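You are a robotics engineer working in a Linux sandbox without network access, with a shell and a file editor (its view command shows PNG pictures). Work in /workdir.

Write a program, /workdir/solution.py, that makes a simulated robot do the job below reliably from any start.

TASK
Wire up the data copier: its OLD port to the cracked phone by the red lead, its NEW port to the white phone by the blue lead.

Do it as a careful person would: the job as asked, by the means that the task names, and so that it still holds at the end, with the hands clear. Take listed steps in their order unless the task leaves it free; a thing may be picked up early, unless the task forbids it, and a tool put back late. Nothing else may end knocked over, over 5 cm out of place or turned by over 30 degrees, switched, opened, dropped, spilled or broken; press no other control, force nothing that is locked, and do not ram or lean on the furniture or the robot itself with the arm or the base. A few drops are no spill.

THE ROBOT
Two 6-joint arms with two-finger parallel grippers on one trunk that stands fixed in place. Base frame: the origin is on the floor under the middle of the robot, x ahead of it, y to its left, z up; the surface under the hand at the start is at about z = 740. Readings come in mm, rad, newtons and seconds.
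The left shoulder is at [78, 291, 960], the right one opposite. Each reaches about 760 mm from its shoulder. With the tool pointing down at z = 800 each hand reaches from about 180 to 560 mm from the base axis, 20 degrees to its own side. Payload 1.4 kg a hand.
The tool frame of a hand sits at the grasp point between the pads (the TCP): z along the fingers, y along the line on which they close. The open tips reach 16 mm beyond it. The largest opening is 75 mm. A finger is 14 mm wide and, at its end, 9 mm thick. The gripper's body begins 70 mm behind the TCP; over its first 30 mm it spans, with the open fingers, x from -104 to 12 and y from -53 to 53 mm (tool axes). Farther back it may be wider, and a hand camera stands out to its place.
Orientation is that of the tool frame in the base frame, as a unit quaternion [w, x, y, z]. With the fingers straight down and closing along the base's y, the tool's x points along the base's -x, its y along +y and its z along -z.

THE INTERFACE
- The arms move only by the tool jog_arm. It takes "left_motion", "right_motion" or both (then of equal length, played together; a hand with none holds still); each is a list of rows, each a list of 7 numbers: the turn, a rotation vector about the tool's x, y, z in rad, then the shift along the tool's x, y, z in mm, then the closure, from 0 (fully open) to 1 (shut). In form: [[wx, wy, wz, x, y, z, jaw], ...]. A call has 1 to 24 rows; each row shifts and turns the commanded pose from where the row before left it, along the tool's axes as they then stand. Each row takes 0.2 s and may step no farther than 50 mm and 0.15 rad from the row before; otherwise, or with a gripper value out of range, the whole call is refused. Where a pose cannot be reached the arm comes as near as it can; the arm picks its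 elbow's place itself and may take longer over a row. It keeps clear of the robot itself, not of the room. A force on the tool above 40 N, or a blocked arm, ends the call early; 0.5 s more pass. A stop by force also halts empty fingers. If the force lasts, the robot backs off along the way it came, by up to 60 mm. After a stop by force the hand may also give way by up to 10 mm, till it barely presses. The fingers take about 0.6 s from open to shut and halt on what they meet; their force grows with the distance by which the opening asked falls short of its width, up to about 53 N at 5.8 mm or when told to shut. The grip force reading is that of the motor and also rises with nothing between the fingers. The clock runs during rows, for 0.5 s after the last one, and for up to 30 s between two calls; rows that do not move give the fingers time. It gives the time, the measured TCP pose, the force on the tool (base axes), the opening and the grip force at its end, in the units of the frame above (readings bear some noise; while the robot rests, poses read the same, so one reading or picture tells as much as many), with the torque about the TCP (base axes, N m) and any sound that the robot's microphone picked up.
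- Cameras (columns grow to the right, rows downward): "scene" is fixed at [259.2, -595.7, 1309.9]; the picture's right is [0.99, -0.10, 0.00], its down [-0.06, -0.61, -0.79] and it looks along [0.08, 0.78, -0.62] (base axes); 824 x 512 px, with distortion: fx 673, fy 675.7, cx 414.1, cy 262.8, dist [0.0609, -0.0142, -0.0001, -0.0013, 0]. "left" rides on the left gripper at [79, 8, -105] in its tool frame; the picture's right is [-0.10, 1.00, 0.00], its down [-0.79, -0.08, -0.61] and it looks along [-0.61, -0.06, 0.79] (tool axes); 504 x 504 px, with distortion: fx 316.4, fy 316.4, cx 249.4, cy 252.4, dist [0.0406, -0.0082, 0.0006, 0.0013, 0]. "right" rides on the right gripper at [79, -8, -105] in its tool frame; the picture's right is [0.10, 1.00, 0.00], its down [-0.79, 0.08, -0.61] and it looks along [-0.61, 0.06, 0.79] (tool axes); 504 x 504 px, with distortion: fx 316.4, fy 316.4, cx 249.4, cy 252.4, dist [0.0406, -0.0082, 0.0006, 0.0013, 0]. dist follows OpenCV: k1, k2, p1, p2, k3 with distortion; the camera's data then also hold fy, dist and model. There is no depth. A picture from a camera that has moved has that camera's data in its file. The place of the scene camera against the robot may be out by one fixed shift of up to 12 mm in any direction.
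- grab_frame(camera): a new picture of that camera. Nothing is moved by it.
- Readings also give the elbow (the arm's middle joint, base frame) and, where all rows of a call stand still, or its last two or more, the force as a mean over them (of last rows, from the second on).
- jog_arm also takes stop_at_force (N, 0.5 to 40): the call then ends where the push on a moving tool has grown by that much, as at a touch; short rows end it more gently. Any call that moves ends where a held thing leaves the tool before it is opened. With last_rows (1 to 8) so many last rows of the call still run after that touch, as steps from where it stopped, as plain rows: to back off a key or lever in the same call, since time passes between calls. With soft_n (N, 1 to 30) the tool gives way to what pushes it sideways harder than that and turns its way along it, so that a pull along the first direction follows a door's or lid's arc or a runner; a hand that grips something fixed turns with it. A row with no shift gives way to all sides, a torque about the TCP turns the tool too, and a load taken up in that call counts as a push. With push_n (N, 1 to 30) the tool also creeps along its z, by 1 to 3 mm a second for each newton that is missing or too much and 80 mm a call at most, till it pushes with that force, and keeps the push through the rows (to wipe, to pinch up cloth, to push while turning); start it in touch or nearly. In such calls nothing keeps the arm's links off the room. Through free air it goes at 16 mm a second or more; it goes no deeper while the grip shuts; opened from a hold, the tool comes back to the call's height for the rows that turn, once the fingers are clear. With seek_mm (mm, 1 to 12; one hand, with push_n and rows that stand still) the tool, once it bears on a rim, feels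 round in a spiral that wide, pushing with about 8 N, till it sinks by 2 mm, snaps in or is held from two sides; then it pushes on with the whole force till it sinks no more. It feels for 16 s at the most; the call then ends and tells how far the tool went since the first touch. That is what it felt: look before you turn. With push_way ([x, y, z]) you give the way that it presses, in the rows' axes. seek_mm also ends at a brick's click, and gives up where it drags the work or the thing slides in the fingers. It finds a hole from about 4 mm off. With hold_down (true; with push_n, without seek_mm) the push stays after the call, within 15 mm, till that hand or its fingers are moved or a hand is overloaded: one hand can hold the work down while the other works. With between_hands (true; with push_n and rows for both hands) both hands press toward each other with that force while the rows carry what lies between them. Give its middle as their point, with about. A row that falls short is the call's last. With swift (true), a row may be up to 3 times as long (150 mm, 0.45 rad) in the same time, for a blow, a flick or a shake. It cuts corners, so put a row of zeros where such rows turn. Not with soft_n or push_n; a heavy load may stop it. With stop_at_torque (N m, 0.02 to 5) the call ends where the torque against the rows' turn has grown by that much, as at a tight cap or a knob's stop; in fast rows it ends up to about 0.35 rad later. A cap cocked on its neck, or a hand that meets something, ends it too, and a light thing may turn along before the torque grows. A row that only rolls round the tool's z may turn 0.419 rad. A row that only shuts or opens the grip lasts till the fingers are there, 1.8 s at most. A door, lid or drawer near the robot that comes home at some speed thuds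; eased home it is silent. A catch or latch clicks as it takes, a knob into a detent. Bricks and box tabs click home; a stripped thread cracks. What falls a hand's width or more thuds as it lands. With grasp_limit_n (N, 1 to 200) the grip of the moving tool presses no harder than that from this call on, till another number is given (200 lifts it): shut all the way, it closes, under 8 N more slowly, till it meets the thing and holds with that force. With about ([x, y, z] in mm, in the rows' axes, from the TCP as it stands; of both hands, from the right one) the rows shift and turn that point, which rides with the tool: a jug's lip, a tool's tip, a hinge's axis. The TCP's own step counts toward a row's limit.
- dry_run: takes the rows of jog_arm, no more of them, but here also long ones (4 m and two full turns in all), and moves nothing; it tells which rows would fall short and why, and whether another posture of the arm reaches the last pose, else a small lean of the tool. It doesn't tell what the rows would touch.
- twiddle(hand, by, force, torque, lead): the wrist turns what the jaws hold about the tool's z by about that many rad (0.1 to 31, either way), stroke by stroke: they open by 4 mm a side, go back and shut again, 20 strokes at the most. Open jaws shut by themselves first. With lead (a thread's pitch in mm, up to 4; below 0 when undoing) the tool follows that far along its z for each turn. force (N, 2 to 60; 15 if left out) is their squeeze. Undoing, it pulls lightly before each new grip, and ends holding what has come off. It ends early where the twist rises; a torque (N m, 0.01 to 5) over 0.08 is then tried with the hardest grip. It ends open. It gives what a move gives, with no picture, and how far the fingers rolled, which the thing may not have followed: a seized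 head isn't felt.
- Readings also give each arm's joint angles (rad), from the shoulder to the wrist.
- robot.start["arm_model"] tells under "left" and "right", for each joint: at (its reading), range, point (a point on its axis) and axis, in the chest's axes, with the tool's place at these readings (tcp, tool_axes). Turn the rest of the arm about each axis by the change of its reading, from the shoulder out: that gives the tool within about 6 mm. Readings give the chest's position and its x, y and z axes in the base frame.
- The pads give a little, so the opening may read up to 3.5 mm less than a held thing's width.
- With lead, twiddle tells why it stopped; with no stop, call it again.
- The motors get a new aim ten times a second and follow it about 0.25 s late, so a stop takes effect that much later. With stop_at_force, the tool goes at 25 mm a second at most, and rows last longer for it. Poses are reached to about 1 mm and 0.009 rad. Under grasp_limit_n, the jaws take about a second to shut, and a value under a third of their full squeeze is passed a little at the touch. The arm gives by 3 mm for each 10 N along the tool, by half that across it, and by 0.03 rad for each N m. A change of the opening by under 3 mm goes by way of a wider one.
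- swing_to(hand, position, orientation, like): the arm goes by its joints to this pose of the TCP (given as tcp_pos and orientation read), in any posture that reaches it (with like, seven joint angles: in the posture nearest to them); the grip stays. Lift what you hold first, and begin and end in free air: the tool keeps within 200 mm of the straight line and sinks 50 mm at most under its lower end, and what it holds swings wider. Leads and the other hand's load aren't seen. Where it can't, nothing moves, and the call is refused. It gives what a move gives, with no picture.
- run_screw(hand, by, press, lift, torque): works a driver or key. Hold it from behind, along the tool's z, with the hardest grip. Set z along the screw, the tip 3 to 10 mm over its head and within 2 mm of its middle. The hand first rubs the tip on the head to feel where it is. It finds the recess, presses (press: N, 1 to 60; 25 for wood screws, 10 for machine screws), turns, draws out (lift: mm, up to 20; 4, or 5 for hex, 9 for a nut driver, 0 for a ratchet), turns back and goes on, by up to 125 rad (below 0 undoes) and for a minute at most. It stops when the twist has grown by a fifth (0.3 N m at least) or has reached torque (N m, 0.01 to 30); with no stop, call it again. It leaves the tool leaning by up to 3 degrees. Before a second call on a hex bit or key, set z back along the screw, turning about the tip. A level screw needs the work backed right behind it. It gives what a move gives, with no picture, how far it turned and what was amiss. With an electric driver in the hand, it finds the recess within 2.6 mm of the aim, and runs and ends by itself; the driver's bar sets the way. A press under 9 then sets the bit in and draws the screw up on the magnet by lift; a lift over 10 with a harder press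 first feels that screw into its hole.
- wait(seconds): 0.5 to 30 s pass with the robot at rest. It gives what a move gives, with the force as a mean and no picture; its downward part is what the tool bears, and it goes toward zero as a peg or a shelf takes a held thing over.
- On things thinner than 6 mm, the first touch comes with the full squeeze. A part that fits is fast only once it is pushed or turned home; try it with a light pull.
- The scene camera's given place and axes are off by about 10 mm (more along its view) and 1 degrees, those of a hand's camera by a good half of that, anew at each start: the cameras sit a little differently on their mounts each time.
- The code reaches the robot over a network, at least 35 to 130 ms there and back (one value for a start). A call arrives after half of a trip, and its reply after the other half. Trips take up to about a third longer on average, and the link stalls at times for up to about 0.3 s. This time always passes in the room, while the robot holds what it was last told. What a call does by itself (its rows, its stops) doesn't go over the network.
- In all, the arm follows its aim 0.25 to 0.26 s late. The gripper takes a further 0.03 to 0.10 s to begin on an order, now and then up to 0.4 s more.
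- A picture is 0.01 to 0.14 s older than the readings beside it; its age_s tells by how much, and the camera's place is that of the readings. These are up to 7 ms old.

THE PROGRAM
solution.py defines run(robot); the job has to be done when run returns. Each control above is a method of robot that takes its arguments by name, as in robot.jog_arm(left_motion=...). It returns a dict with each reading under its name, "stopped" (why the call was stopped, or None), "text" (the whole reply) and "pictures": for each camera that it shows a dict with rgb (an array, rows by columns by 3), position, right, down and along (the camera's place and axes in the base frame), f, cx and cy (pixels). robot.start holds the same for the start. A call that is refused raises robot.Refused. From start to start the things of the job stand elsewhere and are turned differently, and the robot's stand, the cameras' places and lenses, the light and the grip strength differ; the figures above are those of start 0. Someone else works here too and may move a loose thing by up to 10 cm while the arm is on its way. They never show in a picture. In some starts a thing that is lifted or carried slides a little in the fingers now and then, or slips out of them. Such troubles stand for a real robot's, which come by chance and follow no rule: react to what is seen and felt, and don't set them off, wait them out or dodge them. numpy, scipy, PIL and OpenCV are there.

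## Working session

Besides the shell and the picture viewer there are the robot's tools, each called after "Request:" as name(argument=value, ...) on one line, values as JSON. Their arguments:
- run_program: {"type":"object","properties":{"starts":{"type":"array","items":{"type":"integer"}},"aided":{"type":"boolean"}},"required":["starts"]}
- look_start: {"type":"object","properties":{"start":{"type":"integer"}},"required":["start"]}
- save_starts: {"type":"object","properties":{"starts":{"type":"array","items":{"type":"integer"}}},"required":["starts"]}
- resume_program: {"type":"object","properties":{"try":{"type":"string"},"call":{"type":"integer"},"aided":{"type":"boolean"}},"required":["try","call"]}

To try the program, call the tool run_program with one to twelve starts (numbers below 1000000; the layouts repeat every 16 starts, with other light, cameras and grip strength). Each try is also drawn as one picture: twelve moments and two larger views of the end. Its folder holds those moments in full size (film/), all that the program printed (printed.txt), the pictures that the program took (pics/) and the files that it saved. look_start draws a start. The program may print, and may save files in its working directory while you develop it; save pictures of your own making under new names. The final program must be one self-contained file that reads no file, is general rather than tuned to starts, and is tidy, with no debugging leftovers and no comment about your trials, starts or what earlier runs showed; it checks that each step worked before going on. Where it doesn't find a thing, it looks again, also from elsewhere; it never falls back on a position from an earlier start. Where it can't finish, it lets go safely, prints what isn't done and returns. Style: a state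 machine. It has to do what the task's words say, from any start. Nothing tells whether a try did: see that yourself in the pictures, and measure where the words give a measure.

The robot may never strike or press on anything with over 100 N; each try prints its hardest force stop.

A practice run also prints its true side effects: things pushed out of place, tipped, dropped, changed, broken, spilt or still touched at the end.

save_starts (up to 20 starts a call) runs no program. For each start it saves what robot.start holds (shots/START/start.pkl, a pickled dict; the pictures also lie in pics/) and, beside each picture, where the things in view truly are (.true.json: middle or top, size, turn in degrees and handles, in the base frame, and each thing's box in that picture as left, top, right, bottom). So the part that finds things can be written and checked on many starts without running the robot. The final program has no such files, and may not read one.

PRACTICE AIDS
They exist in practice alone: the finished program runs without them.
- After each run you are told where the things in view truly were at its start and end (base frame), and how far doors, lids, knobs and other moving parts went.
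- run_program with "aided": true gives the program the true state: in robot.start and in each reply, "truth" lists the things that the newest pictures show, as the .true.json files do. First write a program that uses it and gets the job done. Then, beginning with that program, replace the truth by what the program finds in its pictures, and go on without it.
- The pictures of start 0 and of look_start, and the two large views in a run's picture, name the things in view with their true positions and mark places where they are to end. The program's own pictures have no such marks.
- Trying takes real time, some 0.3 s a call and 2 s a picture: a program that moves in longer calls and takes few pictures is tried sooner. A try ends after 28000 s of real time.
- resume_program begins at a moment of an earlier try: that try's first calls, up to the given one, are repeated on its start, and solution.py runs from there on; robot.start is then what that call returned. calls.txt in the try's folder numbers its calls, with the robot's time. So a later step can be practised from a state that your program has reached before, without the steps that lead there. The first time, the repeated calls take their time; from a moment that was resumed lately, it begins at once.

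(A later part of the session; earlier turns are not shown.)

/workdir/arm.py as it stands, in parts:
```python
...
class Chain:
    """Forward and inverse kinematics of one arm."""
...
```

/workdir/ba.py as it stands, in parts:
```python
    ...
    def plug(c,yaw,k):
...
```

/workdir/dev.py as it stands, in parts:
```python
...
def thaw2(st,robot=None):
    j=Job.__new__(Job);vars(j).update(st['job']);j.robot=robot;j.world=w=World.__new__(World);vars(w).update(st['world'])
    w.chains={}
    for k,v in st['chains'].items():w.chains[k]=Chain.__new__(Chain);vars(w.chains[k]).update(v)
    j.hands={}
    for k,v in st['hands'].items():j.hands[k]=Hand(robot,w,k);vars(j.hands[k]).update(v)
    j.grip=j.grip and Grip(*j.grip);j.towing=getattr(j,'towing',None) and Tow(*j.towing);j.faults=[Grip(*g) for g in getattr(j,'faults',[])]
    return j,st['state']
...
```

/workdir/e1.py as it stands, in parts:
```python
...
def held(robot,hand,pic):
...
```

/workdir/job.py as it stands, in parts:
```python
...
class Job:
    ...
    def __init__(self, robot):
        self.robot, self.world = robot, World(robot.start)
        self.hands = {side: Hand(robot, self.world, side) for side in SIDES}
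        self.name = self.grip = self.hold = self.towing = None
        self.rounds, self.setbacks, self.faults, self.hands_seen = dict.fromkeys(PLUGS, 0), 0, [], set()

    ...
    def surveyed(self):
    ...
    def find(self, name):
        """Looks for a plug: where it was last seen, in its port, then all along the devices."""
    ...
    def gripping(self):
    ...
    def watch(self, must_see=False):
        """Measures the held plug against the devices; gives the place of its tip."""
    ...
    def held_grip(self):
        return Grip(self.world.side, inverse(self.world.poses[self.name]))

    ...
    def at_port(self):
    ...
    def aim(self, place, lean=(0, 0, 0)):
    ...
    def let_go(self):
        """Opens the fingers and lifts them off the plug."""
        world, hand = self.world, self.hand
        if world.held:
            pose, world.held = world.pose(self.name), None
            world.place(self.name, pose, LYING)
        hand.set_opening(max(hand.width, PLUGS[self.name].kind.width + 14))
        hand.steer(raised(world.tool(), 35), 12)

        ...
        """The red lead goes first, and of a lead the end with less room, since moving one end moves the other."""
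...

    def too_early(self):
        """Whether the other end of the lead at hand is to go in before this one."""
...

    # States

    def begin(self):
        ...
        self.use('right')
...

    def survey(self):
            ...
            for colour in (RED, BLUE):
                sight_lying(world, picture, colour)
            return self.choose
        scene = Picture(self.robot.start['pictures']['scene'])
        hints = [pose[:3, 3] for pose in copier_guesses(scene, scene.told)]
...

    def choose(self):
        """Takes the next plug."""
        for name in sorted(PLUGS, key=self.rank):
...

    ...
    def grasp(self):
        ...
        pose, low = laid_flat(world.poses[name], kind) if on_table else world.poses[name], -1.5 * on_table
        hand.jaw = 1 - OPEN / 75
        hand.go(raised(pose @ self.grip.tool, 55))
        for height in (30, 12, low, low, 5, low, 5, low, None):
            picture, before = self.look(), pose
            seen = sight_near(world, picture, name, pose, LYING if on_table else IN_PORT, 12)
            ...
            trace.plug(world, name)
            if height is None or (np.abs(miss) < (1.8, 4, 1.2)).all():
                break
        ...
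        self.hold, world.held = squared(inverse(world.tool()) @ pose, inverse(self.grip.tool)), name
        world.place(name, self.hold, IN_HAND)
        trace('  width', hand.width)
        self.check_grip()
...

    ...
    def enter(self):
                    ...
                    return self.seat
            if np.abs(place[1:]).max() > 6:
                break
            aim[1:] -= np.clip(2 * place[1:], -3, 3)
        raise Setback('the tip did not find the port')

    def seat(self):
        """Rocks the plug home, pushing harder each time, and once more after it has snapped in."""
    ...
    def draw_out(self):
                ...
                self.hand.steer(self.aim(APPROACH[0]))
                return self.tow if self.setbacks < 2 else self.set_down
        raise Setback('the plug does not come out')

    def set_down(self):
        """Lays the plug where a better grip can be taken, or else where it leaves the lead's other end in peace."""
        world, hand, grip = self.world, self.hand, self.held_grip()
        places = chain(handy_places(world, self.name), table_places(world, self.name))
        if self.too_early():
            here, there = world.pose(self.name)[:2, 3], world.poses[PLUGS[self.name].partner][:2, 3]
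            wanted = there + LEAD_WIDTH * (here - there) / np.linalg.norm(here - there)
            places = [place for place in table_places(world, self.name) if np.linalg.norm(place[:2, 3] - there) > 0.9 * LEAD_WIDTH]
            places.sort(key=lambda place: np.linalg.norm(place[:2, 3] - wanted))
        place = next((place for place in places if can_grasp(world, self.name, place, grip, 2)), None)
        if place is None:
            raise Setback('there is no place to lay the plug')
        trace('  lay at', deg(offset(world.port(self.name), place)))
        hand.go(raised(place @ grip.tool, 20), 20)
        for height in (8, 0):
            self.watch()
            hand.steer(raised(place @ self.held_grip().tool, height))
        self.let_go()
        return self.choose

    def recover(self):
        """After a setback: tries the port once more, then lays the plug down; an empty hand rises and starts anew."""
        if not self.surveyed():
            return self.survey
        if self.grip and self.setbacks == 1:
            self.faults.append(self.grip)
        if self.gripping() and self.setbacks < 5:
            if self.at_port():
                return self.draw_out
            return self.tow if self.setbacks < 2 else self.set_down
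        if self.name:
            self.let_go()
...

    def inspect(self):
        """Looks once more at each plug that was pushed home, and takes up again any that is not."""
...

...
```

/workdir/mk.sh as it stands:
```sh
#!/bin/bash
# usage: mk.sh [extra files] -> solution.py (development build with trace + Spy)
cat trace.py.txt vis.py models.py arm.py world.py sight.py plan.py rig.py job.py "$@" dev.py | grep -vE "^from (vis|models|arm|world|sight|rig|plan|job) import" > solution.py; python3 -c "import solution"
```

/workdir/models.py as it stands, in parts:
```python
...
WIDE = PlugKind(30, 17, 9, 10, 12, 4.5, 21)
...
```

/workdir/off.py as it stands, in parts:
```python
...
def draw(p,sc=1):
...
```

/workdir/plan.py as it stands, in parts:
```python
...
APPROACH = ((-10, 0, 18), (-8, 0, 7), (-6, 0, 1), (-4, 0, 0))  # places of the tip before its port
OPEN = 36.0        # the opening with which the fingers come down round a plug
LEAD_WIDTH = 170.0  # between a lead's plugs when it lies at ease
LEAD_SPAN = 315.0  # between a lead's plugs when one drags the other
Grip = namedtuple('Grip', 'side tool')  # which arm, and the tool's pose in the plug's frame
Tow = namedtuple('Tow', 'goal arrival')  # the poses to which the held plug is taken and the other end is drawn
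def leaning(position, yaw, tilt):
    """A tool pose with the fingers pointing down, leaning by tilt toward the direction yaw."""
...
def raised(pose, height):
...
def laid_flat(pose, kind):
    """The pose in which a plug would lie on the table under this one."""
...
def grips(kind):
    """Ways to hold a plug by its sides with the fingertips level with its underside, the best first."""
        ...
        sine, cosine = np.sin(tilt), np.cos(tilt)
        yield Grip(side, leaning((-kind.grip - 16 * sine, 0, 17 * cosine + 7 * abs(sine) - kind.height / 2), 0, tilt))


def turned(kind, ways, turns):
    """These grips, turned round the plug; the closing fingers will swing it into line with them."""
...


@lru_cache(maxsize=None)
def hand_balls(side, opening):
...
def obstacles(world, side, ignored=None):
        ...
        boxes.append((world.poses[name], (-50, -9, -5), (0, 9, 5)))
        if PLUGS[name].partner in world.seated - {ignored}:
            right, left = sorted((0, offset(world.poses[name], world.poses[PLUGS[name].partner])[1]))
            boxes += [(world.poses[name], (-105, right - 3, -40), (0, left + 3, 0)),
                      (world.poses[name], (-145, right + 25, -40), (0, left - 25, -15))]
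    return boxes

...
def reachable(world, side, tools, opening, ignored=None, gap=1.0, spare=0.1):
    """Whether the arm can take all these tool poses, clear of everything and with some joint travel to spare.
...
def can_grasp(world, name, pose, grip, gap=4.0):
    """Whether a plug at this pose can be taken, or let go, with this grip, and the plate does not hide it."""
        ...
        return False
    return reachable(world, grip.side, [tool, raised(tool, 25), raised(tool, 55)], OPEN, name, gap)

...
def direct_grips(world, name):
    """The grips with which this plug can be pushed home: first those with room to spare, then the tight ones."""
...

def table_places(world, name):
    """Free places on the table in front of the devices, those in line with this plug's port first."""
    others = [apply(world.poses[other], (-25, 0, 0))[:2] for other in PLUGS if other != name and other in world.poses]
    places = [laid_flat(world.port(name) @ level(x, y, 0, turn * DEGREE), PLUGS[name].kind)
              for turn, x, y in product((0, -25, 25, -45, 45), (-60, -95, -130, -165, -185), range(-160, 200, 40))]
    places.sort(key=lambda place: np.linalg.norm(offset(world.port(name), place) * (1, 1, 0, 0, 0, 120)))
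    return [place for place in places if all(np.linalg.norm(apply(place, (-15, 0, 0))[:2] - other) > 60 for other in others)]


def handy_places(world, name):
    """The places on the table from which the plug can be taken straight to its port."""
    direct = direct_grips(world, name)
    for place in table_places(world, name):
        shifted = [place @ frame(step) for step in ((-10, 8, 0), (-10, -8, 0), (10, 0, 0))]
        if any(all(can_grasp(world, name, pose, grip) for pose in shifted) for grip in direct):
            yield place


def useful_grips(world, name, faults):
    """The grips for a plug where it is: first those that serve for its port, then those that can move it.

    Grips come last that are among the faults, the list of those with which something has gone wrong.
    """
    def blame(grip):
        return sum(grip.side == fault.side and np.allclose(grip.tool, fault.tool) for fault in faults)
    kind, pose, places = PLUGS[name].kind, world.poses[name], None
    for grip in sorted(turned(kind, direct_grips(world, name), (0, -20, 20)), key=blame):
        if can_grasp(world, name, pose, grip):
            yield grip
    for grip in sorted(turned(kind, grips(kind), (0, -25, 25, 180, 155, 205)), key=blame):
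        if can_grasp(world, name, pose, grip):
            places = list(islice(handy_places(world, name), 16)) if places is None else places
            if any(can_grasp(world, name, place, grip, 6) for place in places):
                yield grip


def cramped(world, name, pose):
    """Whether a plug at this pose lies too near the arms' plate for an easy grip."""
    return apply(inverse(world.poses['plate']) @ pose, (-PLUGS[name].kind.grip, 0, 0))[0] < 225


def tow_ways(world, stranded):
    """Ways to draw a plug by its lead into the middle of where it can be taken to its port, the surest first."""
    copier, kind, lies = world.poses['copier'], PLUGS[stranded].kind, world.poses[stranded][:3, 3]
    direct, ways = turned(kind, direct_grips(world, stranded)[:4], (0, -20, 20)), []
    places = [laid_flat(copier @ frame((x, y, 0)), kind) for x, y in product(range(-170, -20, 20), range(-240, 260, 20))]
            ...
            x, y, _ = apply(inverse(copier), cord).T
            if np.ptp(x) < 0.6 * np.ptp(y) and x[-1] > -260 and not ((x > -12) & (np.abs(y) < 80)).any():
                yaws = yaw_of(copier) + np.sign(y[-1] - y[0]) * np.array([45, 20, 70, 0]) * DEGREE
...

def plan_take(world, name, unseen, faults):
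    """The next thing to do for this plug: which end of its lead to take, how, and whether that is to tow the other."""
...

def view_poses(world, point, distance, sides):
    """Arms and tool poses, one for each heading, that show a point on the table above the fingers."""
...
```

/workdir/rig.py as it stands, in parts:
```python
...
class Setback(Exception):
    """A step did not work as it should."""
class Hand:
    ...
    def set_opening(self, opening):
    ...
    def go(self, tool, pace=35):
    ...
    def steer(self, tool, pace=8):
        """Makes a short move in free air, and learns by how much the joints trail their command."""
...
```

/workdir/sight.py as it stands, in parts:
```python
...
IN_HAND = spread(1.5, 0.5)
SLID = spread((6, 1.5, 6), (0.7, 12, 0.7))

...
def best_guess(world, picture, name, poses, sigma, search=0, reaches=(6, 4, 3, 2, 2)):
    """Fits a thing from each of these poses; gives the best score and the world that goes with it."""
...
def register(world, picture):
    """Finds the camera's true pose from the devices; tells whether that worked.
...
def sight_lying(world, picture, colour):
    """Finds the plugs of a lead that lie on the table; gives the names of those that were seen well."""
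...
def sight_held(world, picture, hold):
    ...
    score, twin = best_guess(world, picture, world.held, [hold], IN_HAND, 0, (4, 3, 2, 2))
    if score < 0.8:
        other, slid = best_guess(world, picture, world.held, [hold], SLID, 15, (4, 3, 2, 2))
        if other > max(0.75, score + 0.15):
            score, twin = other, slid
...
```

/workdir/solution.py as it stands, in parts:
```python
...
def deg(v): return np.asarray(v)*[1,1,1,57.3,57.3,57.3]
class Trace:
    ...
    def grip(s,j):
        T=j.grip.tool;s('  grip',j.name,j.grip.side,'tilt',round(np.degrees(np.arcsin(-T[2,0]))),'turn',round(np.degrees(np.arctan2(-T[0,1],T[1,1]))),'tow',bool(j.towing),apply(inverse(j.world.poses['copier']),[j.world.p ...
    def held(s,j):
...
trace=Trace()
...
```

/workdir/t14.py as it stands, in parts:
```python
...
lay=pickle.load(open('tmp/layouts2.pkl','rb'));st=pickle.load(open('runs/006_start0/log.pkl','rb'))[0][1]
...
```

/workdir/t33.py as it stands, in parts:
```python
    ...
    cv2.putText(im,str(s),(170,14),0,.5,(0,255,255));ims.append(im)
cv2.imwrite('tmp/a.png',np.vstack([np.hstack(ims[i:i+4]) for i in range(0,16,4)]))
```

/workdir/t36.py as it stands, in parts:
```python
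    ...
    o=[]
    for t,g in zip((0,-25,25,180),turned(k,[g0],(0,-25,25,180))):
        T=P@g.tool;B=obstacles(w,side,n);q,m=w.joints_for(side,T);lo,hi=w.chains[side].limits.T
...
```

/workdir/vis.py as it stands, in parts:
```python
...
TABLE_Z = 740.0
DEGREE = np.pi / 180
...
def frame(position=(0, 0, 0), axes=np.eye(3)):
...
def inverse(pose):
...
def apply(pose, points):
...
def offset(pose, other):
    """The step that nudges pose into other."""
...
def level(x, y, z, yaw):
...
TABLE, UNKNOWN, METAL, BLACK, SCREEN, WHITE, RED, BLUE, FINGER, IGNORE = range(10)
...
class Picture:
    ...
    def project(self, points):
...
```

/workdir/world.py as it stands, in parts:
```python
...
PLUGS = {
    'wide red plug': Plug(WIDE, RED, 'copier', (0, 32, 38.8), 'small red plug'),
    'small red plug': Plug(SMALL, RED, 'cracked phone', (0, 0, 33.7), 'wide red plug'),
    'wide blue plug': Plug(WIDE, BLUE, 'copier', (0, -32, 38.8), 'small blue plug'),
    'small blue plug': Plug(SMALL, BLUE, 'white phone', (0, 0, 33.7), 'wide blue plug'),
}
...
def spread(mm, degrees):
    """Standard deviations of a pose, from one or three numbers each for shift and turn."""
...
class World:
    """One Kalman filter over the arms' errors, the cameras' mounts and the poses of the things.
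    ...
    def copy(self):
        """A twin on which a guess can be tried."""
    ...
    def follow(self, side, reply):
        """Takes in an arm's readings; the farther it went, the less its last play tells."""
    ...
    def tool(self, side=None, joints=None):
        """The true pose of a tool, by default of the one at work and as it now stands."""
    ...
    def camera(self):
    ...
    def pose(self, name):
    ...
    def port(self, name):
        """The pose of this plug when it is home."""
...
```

```bash
cd /workdir; python3 t36.py 024_start8 55 "small red" "wide red"; echo; python3 t36.py 024_start8 158 "wide blue"
```

```text
55 grasp [  0.5 253.4   4.1   0.2  -0.9  18.6] set()
l  28 h   0#5  a 122 s 0.34   | h  -6#5  a 122 s 0.32   | h   0#5  a 118 s 0.31   | far                   
l  34 h   1#5  a 123 s 0.40   | h  -5#5  a 120 s 0.38   | h   0#5  a 117 s 0.37   | far                   
l  40 h   1#5  a 125 s 0.46   | h  -4#5  a 118 s 0.44   | h  -0#5  a 116 s 0.42   | far                   
l  22 h   1#5  a 121 s 0.25   | h  -7#5  a 123 s 0.24   | h  -0#5  a 118 s 0.23   | far                   
l  46 h   0#5  a 126 s 0.50   | h  -0#5  a 116 s 0.48   | h  -0#5  a 114 s 0.46   | far                   
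l  15 h   1#5  a 120 s 0.07   | h  -8#5  a 119 s 0.04   | h  -0#5  a 118 s 0.01   | far                   
l   4 far                    | far                    | far                    | h  -1#5  a 101 s-1.15  
l   0 far                    | far                    | far                    | h  -1#5  a 101 s-1.15  
l  -8 far                    | far                    | far                    | h   1#5  a 103 s-1.15  
l -15 far                    | far                    | far                    | h   1#5  a 106 s-1.16  
l -22 far                    | far                    | far                    | h   1#5  a 110 s-1.16  
r  28 far                    | far                    | h   0#5  a 109 s 0.16   | far                   
r  34 far                    | far                    | h   0#5  a 102 s 0.26   | far                   
r  40 h   1#5  a  93 s 0.13   | far                    | h  -0#5  a  99 s 0.32   | far                   
r  46 h   0#5  a  79 s 0.19   | far                    | h  -0#5  a  97 s 0.37   | far                   
r -22 far                    | far                    | far                    | h   1#5  a  74 s 0.12  

158 grasp [-125.9  -49.     4.5    0.3   -0.8   20.3] {'small red plug', 'wide red plug'}
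l  28 h -55#0  a -54 s 0.55   | h -33#0  a -34 s 0.58   | h -60#0  a -53 s 0.48   | h  -4#0  a  16 s-0.50  
l  34 h -69#0  a -65 s 0.58   | h -37#0  a -38 s 0.62   | h -72#0  a -67 s 0.50   | h  -5#3  a  29 s-0.55  
l  40 h -83#0  a -78 s 0.61   | h -39#0  a -42 s 0.66   | h -85#0  a -80 s 0.51   | far                   
l  22 h -47#0  a -42 s 0.51   | h -28#0  a -29 s 0.54   | h -47#0  a -40 s 0.47   | h -12#0  a   3 s-0.45  
l  46 h -85#0  a -89 s 0.63   | h -41#0  a -44 s 0.69   | h-100#0  a -94 s 0.51   | far                   
l  15 h -33#0  a -28 s 0.47   | h -19#0  a -16 s 0.48   | h -33#0  a -26 s 0.45   | h -21#0  a -12 s-0.40  
l   8 h -20#0  a -15 s 0.42   | h  -7#0  a  -7 s 0.42   | h -20#0  a -13 s 0.42   | h -28#0  a -24 s-0.35  
l   4 h -14#0  a  -9 s 0.39   | h  -2#0  a  -1 s 0.38   | h -14#0  a  -7 s 0.40   | h -32#0  a -30 s-0.32  
l   0 h  -8#0  a  -3 s 0.35   | h   4#0  a   7 s 0.33   | h  -8#0  a  -1 s 0.39   | h -36#0  a -37 s-0.30  
l  -8 h   5#0  a  11 s 0.27OK | h  19#0  a  21 s 0.23OK | h  -3#13 a  11 s 0.34   | h -46#0  a -48 s-0.26  
l -15 h  -0#12 a  26 s 0.18   | far                    | h -10#13 a  24 s 0.30   | h -54#0  a -57 s-0.23  
l -22 far                    | far                    | h -15#13 a  40 s 0.24   | h -65#0  a -63 s-0.21  
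r  28 h -60#0  a -57 s 0.59   | h -46#0  a -40 s 0.11   | h -60#0  a -61 s 0.47   | h  -4#0  a  16 s-0.02  
r  34 h -70#0  a -71 s 0.51   | h -50#0  a -43 s 0.02   | h -72#0  a -71 s 0.42   | h  -5#3  a  29 s-0.11  
r  40 h -83#0  a -84 s 0.43   | h -52#0  a -46 s-0.08   | h -85#0  a -85 s 0.37   | h -17#3  a  41 s-0.20  
r  22 h -47#0  a -48 s 0.65   | h -36#0  a -35 s 0.19   | h -47#0  a -48 s 0.54   | h -12#0  a   4 s 0.07  
r  46 h -93#0  a -86 s 0.33   | h -54#0  a -47 s-0.19   | h-100#0  a -96 s 0.34   | h -23#3  a  46 s-0.29  
r  15 h -33#0  a -34 s 0.67   | h -26#0  a -22 s 0.29   | h -33#0  a -33 s 0.62   | h -21#0  a  -9 s 0.16  
r   8 h -20#0  a -21 s 0.71   | h -15#0  a -15 s 0.38   | h -20#0  a -20 s 0.71   | h -28#0  a -21 s 0.25  
r   4 h -14#0  a -15 s 0.71   | h -10#0  a  -8 s 0.43   | h -14#0  a -13 s 0.70   | h -32#0  a -27 s 0.30  
r   0 h  -8#0  a  -8 s 0.70   | h  -5#0  a  -1 s 0.47   | h  -8#0  a  -7 s 0.68   | h -36#0  a -32 s 0.35  
r  -8 h   5#0  a   5 s 0.67OK | h   8#0  a  12 s 0.57OK | h  -3#13 a   6 s 0.64   | h -46#0  a -42 s 0.44  
r -15 h  -0#12 a  20 s 0.65   | h  21#0  a  26 s 0.65OK | h -10#13 a  22 s 0.60   | h -54#0  a -53 s 0.52  
r -22 h  -1#12 a  36 s 0.62   | h  10#3  a  39 s 0.70OK | h -15#13 a  39 s 0.56   | h -65#0  a -61 s 0.60  
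```

```bash
cd /workdir; cat > t37.py <<'E'
# held-plug fits on logged pictures: in-hand against slid fits
from off import *
import sys,re,os
out=[]
for d in sorted(sum([glob.glob(f'runs/{a}*') for a in sys.argv[1:]],[])):
    L=pickle.load(open(d+'/log.pkl','rb'));S=pickle.load(open(d+'/states.pkl','rb'));cs=sorted(S)
    for a,b in zip(cs,cs[1:]):
        if S[a]['state'] not in('carry','enter','seat'):continue
        j,st=thaw2(S[a]);w=j.world
        if st=='carry':hold0=j.hold
        for i in range(a+1,b+1):
            n,r=L[i]
            if n=='jog_arm':w.follow('left' if 'left_motion' in r['args'] else 'right',r)
            if n=='grab_frame':
                register(w,Picture(r['pictures'][w.side]))
                t=[x for x in r.get('truth',[]) if x['name']==j.name]
                out.append(dict(run=d[5:],call=i,state=st,name=j.name,hold=hold0,world=w.copy(),shot=r['pictures'][w.side],tilt=t[0].get('tilt') if t else None))
for o in out:
    w=o['world'];o['world']={k:v for k,v in vars(w).items() if k!='chains'};o['chains']={k:vars(c) for k,c in w.chains.items()}
pickle.dump(out,open('tmp/held.pkl','wb'));print(len(out))
E
time python3 t37.py 024 023_start2 023_start13 > tmp/o.txt; tail -1 tmp/o.txt; ls -la tmp/held.pkl
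```

```text
320
-rw-r--r-- 1 agent agent 268644795 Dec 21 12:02 tmp/held.pkl
real	3m16.753s
user	5m58.771s
sys	0m5.916s
```

```bash
cd /workdir; cat > t38.py <<'E'
from off import *
import sys
D=pickle.load(open('tmp/held.pkl','rb'))
def W(o):
    w=World.__new__(World);vars(w).update(o['world']);w.chains={}
    for k,v in o['chains'].items():w.chains[k]=Chain.__new__(Chain);vars(w.chains[k]).update(v)
    return w.copy()
if __name__=='__main__':
  last=None
  for o in D:
    if o['state']!='carry' :continue
    w=W(o);p=Picture(o['shot']);h=o['hold'];n=o['name']
    s1,t1=best_guess(w,p,n,[h],IN_HAND,0,(4,3,2,2));s2,t2=best_guess(w,p,n,[h],SLID,15,(4,3,2,2))
    key=o['run'],n
    if key!=last:print();print(o['run'][4:],n[:7],round(np.degrees(np.arctan2(h[2,0],-h[0,0]))),end=': ')
    last=key
    a,b=deg(offset(h,t1.poses[n])),deg(offset(h,t2.poses[n]))
    print(f'[{100*s1:.0f} {100*s2:.0f} {b[0]:.0f},{b[2]:.0f},{b[4]:.0f}]',end=' ',flush=True)
E
export OMP_NUM_THREADS=1 OPENBLAS_NUM_THREADS=1; time python3 t38.py
```

```text
start13 wide re 34: [59 0 0,1,0] [77 75 0,0,1] [67 75 -1,1,3] [76 77 -0,1,2] 
start13 small r 28: [88 88 -2,1,-1] [88 89 -2,1,-1] [90 90 -1,1,-1] [89 91 -1,1,-1] 
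start13 small b 10: [87 86 0,-0,-1] [87 86 0,-0,-1] [87 86 0,-0,-1] [91 91 0,0,-1] 
start13 wide bl 34: [74 84 -1,0,3] [72 86 -0,1,-4] [74 85 -2,1,-10] [75 85 -1,0,3] 
start2 wide re 34: [75 0 -0,-1,-0] [81 0 -0,-1,-0] [82 0 -0,-1,-0] [76 77 -1,-1,3] 
start2 small r 28: [90 90 -1,1,-2] [86 90 -0,1,-2] [90 89 0,1,-2] [87 87 0,1,-2] 
start2 small b 8: [92 93 2,0,-5] [92 88 2,0,-6] [92 87 2,0,-5] [92 92 2,0,-5] 
start2 wide bl 40: [52 0 -0,0,-0] [57 62 1,0,-1] [58 0 -0,0,-0] [66 78 -1,0,2] 
start15 wide re 35: [69 62 1,1,0] [69 62 1,1,0] [57 67 1,1,1] [67 67 1,1,0] 
start15 small r 28: [89 89 -1,2,-2] [78 86 -1,2,-4] [67 90 -0,1,-5] [67 85 -0,1,-4] 
start15 small b 8: [90 92 1,0,-5] [93 92 1,0,-5] [93 92 1,0,-5] [93 92 1,0,-5] 
start15 wide bl 47: [90 89 -0,0,-1] [90 89 -0,0,-1] [89 90 -1,1,-2] [90 89 -1,0,-1] [81 78 -0,0,-1] [82 75 -0,0,-1] [82 81 -1,0,-1] [85 90 -1,0,-1] 
start4 wide re 34: [75 67 1,7,1] [75 76 -1,1,-0] [73 80 -1,1,4] [72 80 -1,1,4] 
start4 small r 29: [90 85 -1,1,-1] [88 91 -0,1,-3] [90 91 -1,1,-2] [90 91 0,0,-2] 
start4 small b 8: [92 92 1,-0,-3] [91 92 1,-0,-3] [89 91 1,-1,-3] [91 92 1,-0,-3] 
start4 wide bl 34: [86 0 0,0,0] [74 0 0,0,0] [84 0 0,0,0] [84 0 0,0,0] 
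start5 wide re 35: [81 79 1,0,-0] [71 66 0,0,4] [71 72 0,0,4] [71 77 0,0,4] 
start5 small r 28: [85 86 -0,-1,-2] [90 90 -0,-1,-2] [87 87 -1,-0,-2] [90 90 -0,-1,-2] 
start5 small b 15: [92 89 1,2,-3] [86 85 1,1,-3] [88 92 1,1,-3] [91 86 1,2,-3] 
start5 wide bl 28: [80 0 -0,-1,-0] [78 77 -1,-1,8] [78 83 -0,-1,5] [72 87 -2,-0,6] 
start6 wide re 35: [80 0 -0,1,-0] [65 74 0,1,-1] [62 65 0,1,-1] [79 0 -0,1,-0] 
start6 small r 28: [88 90 -1,1,-2] [89 89 -1,1,-2] [91 91 -1,1,-1] [87 85 -1,1,-2] 
start6 small b 0: [88 92 0,0,-6] [88 93 0,0,-6] [85 92 1,0,-7] [88 92 1,0,-7] [91 93 2,-0,-5] [91 93 2,-0,-5] [91 92 2,-0,-5] [91 92 2,-0,-5] 
start8 wide re 34: [80 0 0,0,-0] [67 84 0,-0,5] [76 68 1,-0,4] [75 73 0,-0,4] [69 72 -1,-1,-0] [68 61 1,4,1] [82 81 -0,-1,-0] [80 84 -0,-1,-2] 
start8 small r 43: [88 86 1,-0,-0] [89 86 1,-0,-0] [88 87 1,-0,-0] [91 90 1,-0,-1] 
real	0m27.445s
user	0m26.420s
sys	0m1.934s
```

```bash
cd /workdir; cat > t39.py <<'E'
from t38 import *
ims=[]
for a in sys.argv[1:]:
    run,n,k=a.split(':');o=[o for o in D if o['run'].endswith('start'+run) and o['name'][0]+o['name'].split()[1][0]==n][int(k)]
    w=W(o);p=Picture(o['shot']);s,t=best_guess(w,p,o['name'],[o['hold']],IN_HAND,0,(4,3,2,2))
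    c=p.project(apply(inverse(t.camera())@t.pose(o['name']),[(-8,0,0)]))[0].astype(int)
    im=draw(p,3)[3*(c[1]-55):3*(c[1]+55),3*(c[0]-55):3*(c[0]+55)].copy();cv2.putText(im,f"{a} {o['state']} {s:.2f}",(4,14),0,.5,(0,255,255));ims.append(im)
while len(ims)%4:ims.append(0*ims[0])
cv2.imwrite('tmp/a.png',np.vstack([np.hstack(ims[i:i+4]) for i in range(0,len(ims),4)]))
E
export OMP_NUM_THREADS=1 OPENBLAS_NUM_THREADS=1; python3 t39.py 13:wr:0 2:wb:0 15:wr:2 13:wb:2 15:sr:2 6:sb:2 6:sb:6 15:wb:1
```

```text
(no output)
```

View /workdir/tmp/a.png

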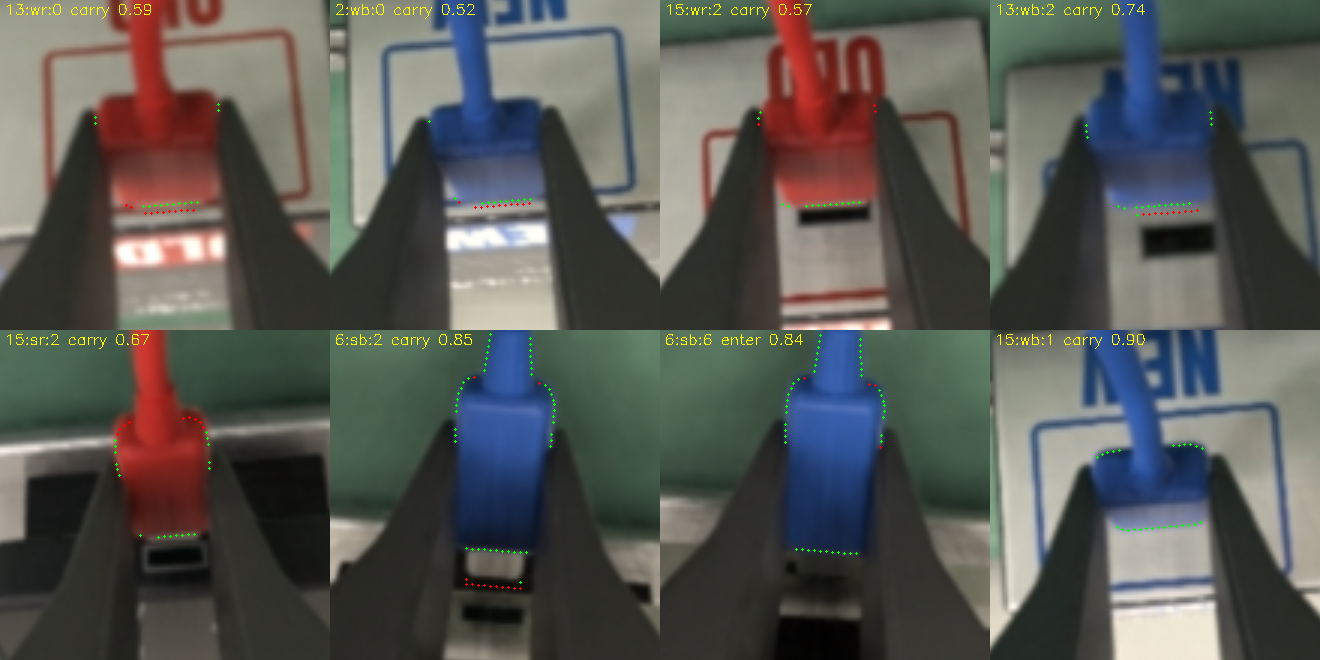

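```bash
cd /workdir; grep -h " rock " runs/02[34]*/dev.txt | sed -E 's/.*\[(.*)\]/\1/' | awk '{a=($2<0?-$2:$2);b=($3<0?-$3:$3);m=(a>b?a:b);h[int(m)]++} END{for(k in h)print k,h[k]}' | sort -n | tr '\n' ';'; echo; ls runs/024_start5/film; grep -n "patch\|STATE locate" runs/024_start5/dev.txt | tail -12
```

```text
0 81;1 10;2 2;3 7;4 1;5 4;6 9;7 4;8 3;9 7;10 1;11 2;
00_0s.png
01_32s.png
02_58s.png
03_81s.png
04_100s.png
05_119s.png
06_156s.png
07_206s.png
08_262s.png
09_308s.png
10_388s.png
11_438s.png
118:c91 p42  patch [22. 19.] [('wide blue plug', 0.29), ('small blue plug', 0.82)]
119:c91 p42  patch [265. 139.] [('wide blue plug', 0.9), ('small blue plug', 0.44)]
122:c93 p43  patch [232. 152.] [('wide blue plug', 0.43), ('small blue plug', 0.92)]
157:c124 p56 STATE locate small blue plug
159:c126 p57  patch [251. 141.] [('wide blue plug', 0.9), ('small blue plug', 0.53)]
160:c126 p57  patch [103. 231.] [('wide blue plug', 0.7), ('small blue plug', 0.88)]
164:c128 p58  patch [243. 141.] [('wide blue plug', 0.38), ('small blue plug', 0.91)]
169:c131 p59  patch [246. 147.] [('wide blue plug', 0.4), ('small blue plug', 0.9)]
211:c171 p78 STATE locate wide blue plug
213:c173 p79  patch [243. 153.] [('wide blue plug', 0.88)]
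239:c193 p88 STATE locate wide blue plug
241:c195 p89  patch [233. 149.] [('wide blue plug', 0.9)]
```

View /workdir/runs/024_start5/film.png

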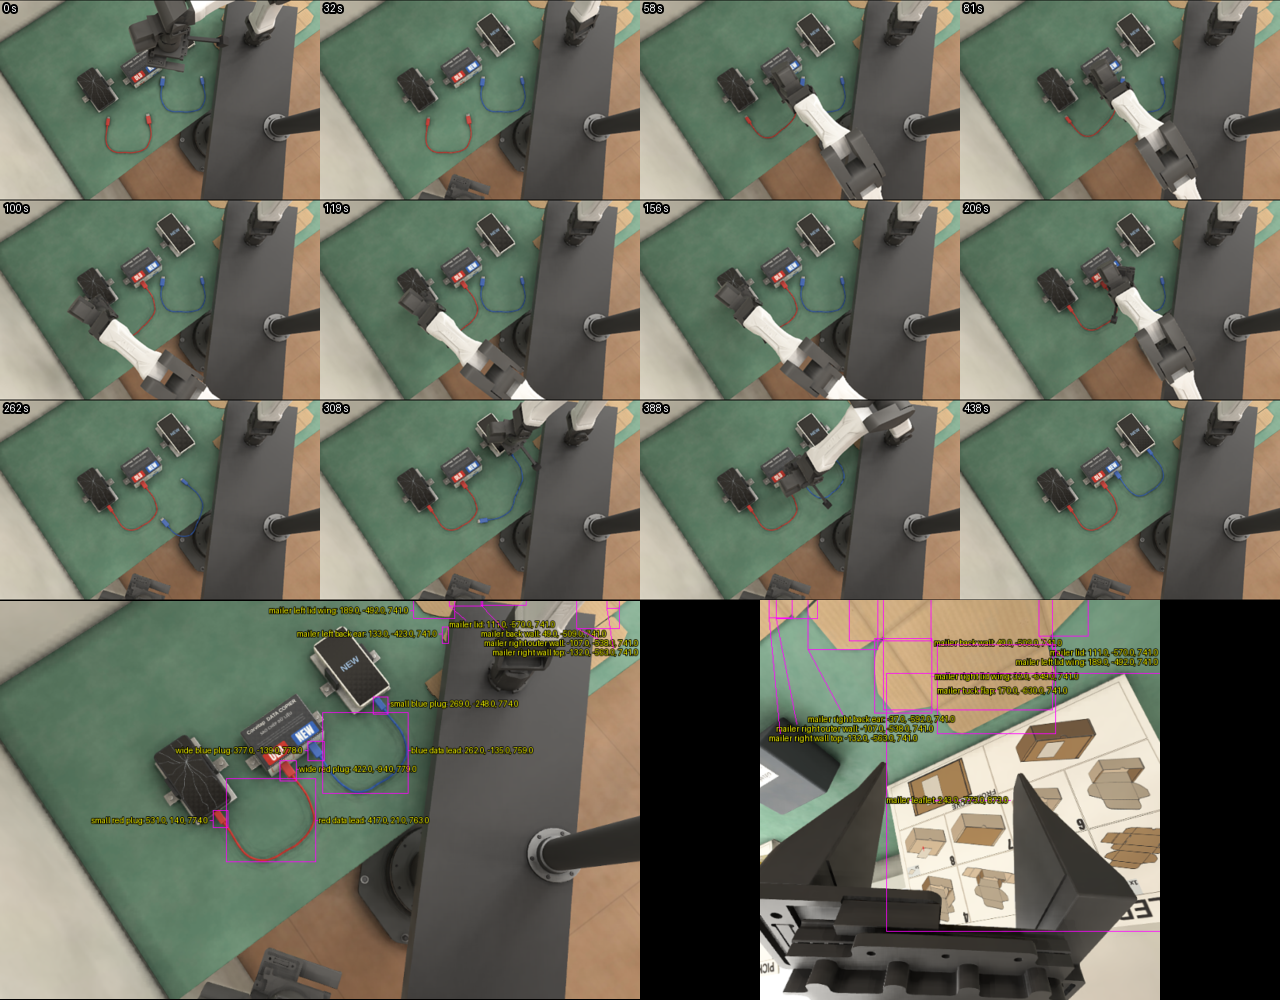

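```bash
cd /workdir; cat > t40.py <<'E'
# shape of the seated red loop
from off import *
from scipy.optimize import least_squares
from scipy.ndimage import map_coordinates
import sys
for run in sys.argv[1:]:
    S=pickle.load(open(f'runs/{run}/states.pkl','rb'));L=pickle.load(open(f'runs/{run}/log.pkl','rb'));V=[]
    for c,s in sorted(S.items()):
        if {'wide red plug','small red plug'}<=s['world']['seated'] and L[c][0]=='grab_frame':
            j,_=thaw2(s);w=j.world
            if w.side not in L[c][1]['pictures']:continue
            p=Picture(L[c][1]['pictures'][w.side]);m=p.masks[RED].astype(np.uint8)
            V.append((p,inverse(w.camera())@w.poses['copier'],cv2.GaussianBlur(cv2.distanceTransform(1-m,cv2.DIST_L2,5)-cv2.distanceTransform(m,cv2.DIST_L2,5),(0,0),1.5)))
    t=np.linspace(0,1,21)[:,None]
    def curve(x):
        P=np.array([(-38,32,38.8),x[:3],x[3:6],x[6:9],(-34,185,33.7)]);return sum(k*t**i*(1-t)**(4-i)*P[i] for i,k in enumerate((1,4,6,4,1)))
    x0=np.array([-130,32,20,-200,108,0,-130,185,20.])
    def res(x):
        r=[(x-x0)/40]
        for p,T,d in V:
            q=apply(T,curve(x));u=p.project(q);ok=(u>5).all(1)&(u<498).all(1)&(q[:,2]>50)
            r.append(np.where(ok,map_coordinates(d,u.T[::-1].clip(0,503),order=1)+3,0).clip(0,14)*.5)
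        return np.concatenate(r)
    x=least_squares(res,x0,loss='cauchy',diff_step=None,x_scale=10).x;print(run,len(V),x.round(),curve(x)[::2].round().astype(int).tolist())
E
export OMP_NUM_THREADS=1 OPENBLAS_NUM_THREADS=1; python3 t40.py 024_start5 024_start15 024_start4 023_start2 023_start13 024_start6
```

```text
024_start5 19 [-132.   16.   25. -196.   98.   -8. -131.  196.   36.] [[-38, 32, 39], [-74, 31, 32], [-103, 40, 26], [-126, 57, 20], [-139, 78, 17], [-144, 103, 17], [-139, 129, 19], [-124, 153, 23], [-101, 172, 28], [-71, 183, 32], [-34, 185, 34]]
024_start15 19 [-135.   15.   32. -198.  100.    1. -134.  200.   42.] [[-38, 32, 39], [-74, 31, 35], [-105, 40, 30], [-128, 57, 26], [-142, 79, 24], [-146, 105, 23], [-141, 131, 25], [-127, 155, 28], [-103, 174, 32], [-72, 185, 34], [-34, 185, 34]]
024_start4 19 [-138.   11.   34. -200.  108.    3. -129.  198.   37.] [[-38, 32, 39], [-75, 30, 36], [-106, 40, 31], [-129, 57, 27], [-142, 80, 24], [-146, 106, 23], [-140, 132, 24], [-125, 156, 27], [-101, 174, 30], [-70, 184, 33], [-34, 185, 34]]
023_start2 17 [-130.   25.   17. -199.  106.    4. -130.  187.   22.] [[-38, 32, 39], [-73, 34, 31], [-103, 45, 24], [-126, 62, 19], [-140, 83, 17], [-144, 107, 16], [-139, 130, 17], [-125, 152, 20], [-101, 170, 24], [-70, 181, 29], [-34, 185, 34]]
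023_start13 15 [-144.   21.   22. -200.   96.   -0. -130.  191.   20.] [[-38, 32, 39], [-77, 33, 32], [-109, 42, 25], [-131, 58, 20], [-145, 79, 17], [-148, 103, 15], [-141, 127, 16], [-126, 150, 18], [-102, 169, 23], [-70, 182, 28], [-34, 185, 34]]
024_start6 23 [-139.   23.    4. -187.   94.   13. -124.  194.   33.] [[-38, 32, 39], [-75, 33, 27], [-105, 42, 20], [-126, 58, 17], [-138, 79, 17], [-141, 103, 18], [-134, 128, 22], [-119, 151, 26], [-97, 171, 29], [-68, 183, 32], [-34, 185, 34]]
```

```bash
cd /workdir; mkdir -p old/v5; cp vis.py models.py arm.py world.py sight.py plan.py rig.py job.py old/v5/; python3 - <<'E'
import re
p=open('plan.py').read()
def sub(s,a,b):
    assert s.count(a)==1,(s.count(a),a)
    return s.replace(a,b)
p=sub(p,"""OPEN = 36.0        # the opening with which the fingers come down round a plug
""","")
p=sub(p,"""Grip = namedtuple('Grip', 'side tool')  # which arm, and the tool's pose in the plug's frame""",
"""Grip = namedtuple('Grip', 'side tool opening')  # the arm, the tool's pose in the plug's frame, the fingers' gap beforehand""")
p=sub(p,"""        yield Grip(side, leaning((-kind.grip - 16 * sine, 0, 17 * cosine + 7 * abs(sine) - kind.height / 2), 0, tilt))
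""","""        height = 17 * cosine + 7 * abs(sine) - kind.height / 2
        yield Grip(side, leaning((-kind.grip - 16 * sine, 0, height), 0, tilt), kind.width + 19)
""")
a=p.index('def turned(');b=p.index('@lru_cache')
p=p[:a]+'''def varied(kind, ways, turns):
    """These grips turned round the plug, which the closing fingers will swing into line, and then with less opening."""
    ways, pivot = list(ways), frame((kind.grip, 0, 0))
    swings = [inverse(pivot) @ level(0, 0, 0, turn * DEGREE) @ pivot for turn in turns]
    return ([grip._replace(tool=swing @ grip.tool) for swing, grip in product(swings, ways)]
            + [grip._replace(opening=kind.width + 11) for grip in ways])


'''+p[b:]
p=sub(p,"""        if PLUGS[name].partner in world.seated - {ignored}:
            right, left = sorted((0, offset(world.poses[name], world.poses[PLUGS[name].partner])[1]))
            boxes += [(world.poses[name], (-105, right - 3, -40), (0, left + 3, 0)),
                      (world.poses[name], (-145, right + 25, -40), (0, left - 25, -15))]
""","""        if PLUGS[name].kind is WIDE and PLUGS[name].partner in world.seated - {ignored}:
            half = offset(world.poses[name], world.poses[PLUGS[name].partner])[1] / 2
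            boxes += [(world.poses[name] @ level(-66, half, 0, yaw), (0, -22, -40), (abs(half) + 6, 22, 12 * np.cos(yaw)))
                      for yaw in np.arange(90, 271, 30) * DEGREE]
""")
p=sub(p,"raised(tool, 55)], OPEN, name, gap)","raised(tool, 55)], grip.opening, name, gap)")
a=p.index('def table_places(');b=p.index('def cramped(')
p=p[:a]+'''def table_places(world, name):
    """Free places on the table in front of the devices, those in line with this plug's port first.

    Places come last that would shove the lead's other end, and those that would pull at it are left out.
    """
    others = {other: apply(world.poses[other], (-15, 0, 0)) for other in PLUGS if other != name and other in world.poses}
    ranked = []
    for turn, x, y in product((0, -25, 25, -45, 45), (-60, -95, -130, -160, -185), range(-160, 200, 40)):
        place = laid_flat(world.port(name) @ level(x, y, 0, turn * DEGREE), PLUGS[name].kind)
        gaps = {other: np.linalg.norm((apply(place, (-15, 0, 0)) - spot)[:2]) for other, spot in others.items()}
        span = gaps.get(PLUGS[name].partner, LEAD_WIDTH)
        if min(gaps.values(), default=100) > 60 and span < LEAD_SPAN:
            ranked.append((np.linalg.norm((x, y, 2 * turn)) + 4 * max(0, 0.8 * LEAD_WIDTH - span), place))
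    return [place for _, place in sorted(ranked, key=lambda entry: entry[0])]


def waiting_places(world, name):
    """Places where a plug can wait at ease while the other end of its lead goes in, the nearest first."""
    here, there = world.pose(name)[:2, 3], world.poses[PLUGS[name].partner][:2, 3]
    wanted = there + LEAD_WIDTH * (here - there) / np.linalg.norm(here - there)
    places = [place for place in table_places(world, name) if np.linalg.norm(place[:2, 3] - there) > 0.9 * LEAD_WIDTH]
    return sorted(places, key=lambda place: np.linalg.norm(place[:2, 3] - wanted))


def handy_places(world, name, places):
    """Those of these places from which the plug can be taken straight to its port."""
    direct = direct_grips(world, name)
    for place in places:
        shifted = [place @ frame(step) for step in ((-10, 8, 0), (-10, -8, 0), (10, 0, 0))]
        if any(all(can_grasp(world, name, pose, grip) for pose in shifted) for grip in direct):
            yield place


def useful_grips(world, name, faults):
    """The grips for a plug where it is: first those that serve for its port, then those that can move it.

    Grips come last that are among the faults, the list of those with which something has gone wrong.
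    """
    def blame(grip):
        return sum(grip.side == fault.side and np.allclose(grip.tool, fault.tool) for fault in faults)
    kind, pose, places = PLUGS[name].kind, world.poses[name], None
    for grip in sorted(varied(kind, direct_grips(world, name), (0, -20, 20)), key=blame):
        if can_grasp(world, name, pose, grip):
            yield grip
    for grip in sorted(varied(kind, grips(kind), (0, -25, 25, 180, 155, 205)), key=blame):
        if can_grasp(world, name, pose, grip, 2.5):
            places = list(islice(handy_places(world, name, table_places(world, name)), 16)) if places is None else places
            if any(can_grasp(world, name, place, grip, 6) for place in places):
                yield grip


'''+p[b:]
p=sub(p,"direct, ways = turned(kind, direct_grips(world, stranded)[:4], (0, -20, 20)), []","direct, ways = varied(kind, direct_grips(world, stranded)[:4], (0, -20, 20)), []")
p=sub(p,"x[-1] > -260","x[-1] > -200")
a=p.index('def plan_take(');b=p.index('def view_poses(')
p=p[:a]+'''def plan_tow(world, name, ways):
    """One of these grips and a tow by which this plug draws out its lead's other end and can be laid down afterwards."""
    partner, rests = PLUGS[name].partner, {}
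    for tow, (index, grip) in product(tow_ways(world, partner) if ways else [], enumerate(ways)):
        if reachable(world, grip.side, [tow.goal @ grip.tool], 20, gap=10):
            if index not in rests:
                rests[index] = [place for place in table_places(world, name) if can_grasp(world, name, place, grip)]
            if any(np.linalg.norm(place[:3, 3] - tow.arrival[:3, 3]) > LEAD_WIDTH for place in rests[index]):
                return grip, tow
    return None, None


def plan_take(world, name, unseen, faults):
    """The next thing to do for this plug: which end of its lead to take, how, and whether that is to tow the other."""
    partner = PLUGS[name].partner
    tries = [(name, False), (partner, True)]
    if partner not in world.seated:
        if cramped(world, name, world.poses[name]):
            tries.reverse()
        if partner in unseen or not any(useful_grips(world, partner, faults)):
            tries.insert(0, (name, True))
        tries.append((partner, False))
    for end, towing in tries:
        ways = iter([]) if end in unseen else useful_grips(world, end, faults)
        grip, tow = plan_tow(world, end, list(islice(ways, 8))) if towing else (next(ways, None), None)
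        if grip:
            return end, grip, tow
    return name, None, None


'''+p[b:]
open('plan.py','w').write(p)

j=open('job.py').read()
j=sub(j,"return Grip(self.world.side, inverse(self.world.poses[self.name]))","return Grip(self.world.side, inverse(self.world.poses[self.name]), PLUGS[self.name].kind.width + 14)")
j=sub(j,"self.name = self.grip = self.hold = self.towing = None","self.name = self.grip = self.hold = self.towing = self.origin = None")
j=sub(j,"hand.jaw = 1 - OPEN / 75","hand.jaw = 1 - self.grip.opening / 75")
j=sub(j,"""        for height in (30, 12, low, low, 5, low, 5, low, None):
""","""        for turn, height in enumerate((30, 12, low, low, 5, low, 5, low, None)):
""")
j=sub(j,"(np.abs(miss) < (1.8, 4, 1.2)).all()","(np.abs(miss) < np.array([1.9, 3.5, 1.1]) * (1 + 0.2 * max(0, turn - 3))).all()")
j=sub(j,"""        world.place(name, self.hold, IN_HAND)
""","""        self.origin = pose if on_table else None
        world.place(name, self.hold, IN_HAND)
""")
j=sub(j,"""            if np.abs(place[1:]).max() > 6:
                break
            aim[1:] -= np.clip(2 * place[1:], -3, 3)
""","""            aim[1:] -= np.clip(2 * place[1:], -3, 3)
            if np.abs(place[1:]).max() > 10 or np.abs(aim).max() > 13:
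                break
""")
a=j.index('    def set_down(');b=j.index('    def inspect(')
j=j[:a]+'''    def set_down(self):
        """Lays the plug where a better grip can be taken, or where it waits for the lead's other end; else where it lay."""
        world, hand, name, grip = self.world, self.hand, self.name, self.held_grip()
        places = waiting_places(world, name) if self.too_early() else table_places(world, name)
        places = [place for place in places if can_grasp(world, name, place, grip, 2)]
        place = next(chain(handy_places(world, name, places), places), self.origin)
        if place is None:
            raise Setback('there is no place to lay the plug')
        trace('  lay at', deg(offset(world.poses['copier'], place)))
        hand.go(raised(place @ grip.tool, 20), 20)
        for height in (8, 0):
            self.watch()
            hand.steer(raised(place @ self.held_grip().tool, height))
        self.let_go()
        return self.choose

    def recover(self):
        """After a setback: tries the port again, then lays the plug down; an empty hand rises and starts anew."""
        if not self.surveyed():
            return self.survey
        if self.grip and self.setbacks == 1:
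            self.faults.append(self.grip)
        if self.gripping() and self.setbacks < 6:
            return self.draw_out if self.at_port() else self.go_on()
        if self.gripping() and not self.at_port():
            self.hand.steer(raised(self.world.tool(), TABLE_Z + 5 - self.world.pose(self.name)[2, 3]))
        if self.name:
            self.let_go()
        return self.choose

'''+j[b:]
j=sub(j,"return self.tow if self.setbacks < 2 else self.set_down\n        raise","return self.go_on()\n        raise")
j=sub(j,"""    # States
""","""    def go_on(self):
        \"\"\"The state in which to go on with a plug that is held in free air.\"\"\"
        return self.tow if self.setbacks < 3 else self.set_down

    # States
""")
j=sub(j,"hand.set_opening(max(hand.width, PLUGS[self.name].kind.width + 14))","hand.set_opening(max(hand.width, PLUGS[self.name].kind.width + 14))")
open('job.py','w').write(j)

s=open('sight.py').read()
s=sub(s,"SLID = spread((6, 1.5, 6), (0.7, 12, 0.7))","SLID = spread((6, 1.5, 6), 0.7)")
s=sub(s,"""    if score < 0.8:
""","""    if score < 0.7:
""")
s=sub(s,"other > max(0.75, score + 0.15)","other > max(0.7, score + 0.2)")
open('sight.py','w').write(s)
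E
sed -i 's/turned(k,\[g0\],(0,-25,25,180))/varied(k,[g0],(0,-25,25,180))/' t36.py
sed -i "s/j.grip=j.grip and Grip(\*j.grip)/j.grip=j.grip and Grip(*(j.grip+(36,))[:3])/; s/j.faults=\[Grip(\*g) for/j.faults=[Grip(*(g+(36,))[:3]) for/" dev.py
sed -i "s/'tow',bool(j.towing)/'open',j.grip.opening,'tow',bool(j.towing)/" trace.py.txt
./mk.sh; export OMP_NUM_THREADS=1 OPENBLAS_NUM_THREADS=1; (python3 t13.py 0 1 2 3 4 5 6 7 > tmp/o1.txt &  python3 t13.py 8 9 10 11 12 13 14 15 > tmp/o2.txt; wait); cat tmp/o1.txt tmp/o2.txt
```

```text
0 w:l34 | s:l28 | w:l34 tow [  2. 175.][-110. -120.] | s:r8 | w:l34 35.4
1 w:l34 | s:l46/25* | s:r8 | w:l40/20 22.3
2 w:l34 | s:l28 | w:l34 tow [-70. 269.][-130.  -40.] | s:r8 | w:l34 23.5
3 w:l34 | s:l34 | w:l34 tow [-137.  143.][ -50. -160.] | s:r22 | w:l34 29.3
4 w:l34 | s:l28 | w:l15/-25* tow [-46. 195.][ -50. -120.] | s:r8 | w:r-8* 56.2
5 w:l34 | s:l28 | w:l34/20 tow [-82. 234.][-110.  -80.] | s:r4 | w:l34/20 39.9
6 w:l34 | s:l34 | w:l34 tow [-155.  268.][-90. -40.] | s:r8 | w:l34 28.3
7 w:r34 | s:l46/20* | s:r4 | w:r34 9.9
8 w:l34 | s:l28 | w:l-8* tow [-128.  210.][ -70. -100.] | s:r8/-20* | w:l-8* 79.9
9 w:l34 | s:l40 | s:r28 | w:l34 12.5
10 w:l34 | s:l34/20* | s:r-8* | w:l34 29.1
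11 w:l34 | s:l34 | s:r15/-20* | w:l34 16.0
12 w:l34 | s:l34 | s:r15 | w:l34/-20 15.3
13 w:l34 | s:l28 | s:r4/-20* tow [  44. -446.][ -30. -140.] | w:l46/-20 43.9
14 w:l34 | s:l34 | s:l28/-20* | w:l34 15.2
15 w:l34 | s:l28 | w:l34 tow [-106.  190.][ -50. -120.] | s:r8 | w:l34 29.4
```

```bash
cd /workdir; python3 - <<'E'
def sub(s,a,b):
    assert s.count(a)==1,(s.count(a),a)
    return s.replace(a,b)
p=open('plan.py').read()
p=sub(p,"x[-1] > -200 and","x[-1] > -200 and abs(y[-1]) < 350 and")
p=sub(p,'''def handy_places(world, name, places):
    """Those of these places from which the plug can be taken straight to its port."""
    direct = direct_grips(world, name)
''','''def at_turn_of(world, name):
    """The world as it will be when this plug's turn comes: for a blue one, with the red lead in."""
    twin, before = world.copy(), [other for other, plug in PLUGS.items() if plug.colour == RED != PLUGS[name].colour]
    twin.seated = world.seated.union(before)
    twin.poses.update({other: world.port(other) for other in before})
    return twin


def handy_places(world, name, places):
    """Those of these places from which the plug, at its turn, can be taken straight to its port."""
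    world = at_turn_of(world, name)
    direct = direct_grips(world, name)
''')
open('plan.py','w').write(p)
j=open('job.py').read()
j=sub(j,"""                sight_lying(world, picture, colour)
            return self.choose
""","""                sight_lying(world, picture, colour)
            return self.make_room
""")
j=sub(j,"""    def choose(self):
""",'''    def make_room(self):
        """Takes up the wide blue plug if it lies where the red lead, once it is in, would bar the fingers."""
        world, name = self.world, 'wide blue plug'
        self.name = name
        if self.find(name) and not any(useful_grips(at_turn_of(world, name), name, [])):
            self.grip = next(useful_grips(world, name, []), None)
            if self.grip and self.find(PLUGS[name].partner):
                trace.grip(self)
                return self.grasp
        return self.choose

    def choose(self):
''')
open('job.py','w').write(j)
E
./mk.sh
```

```text
(no output)
```

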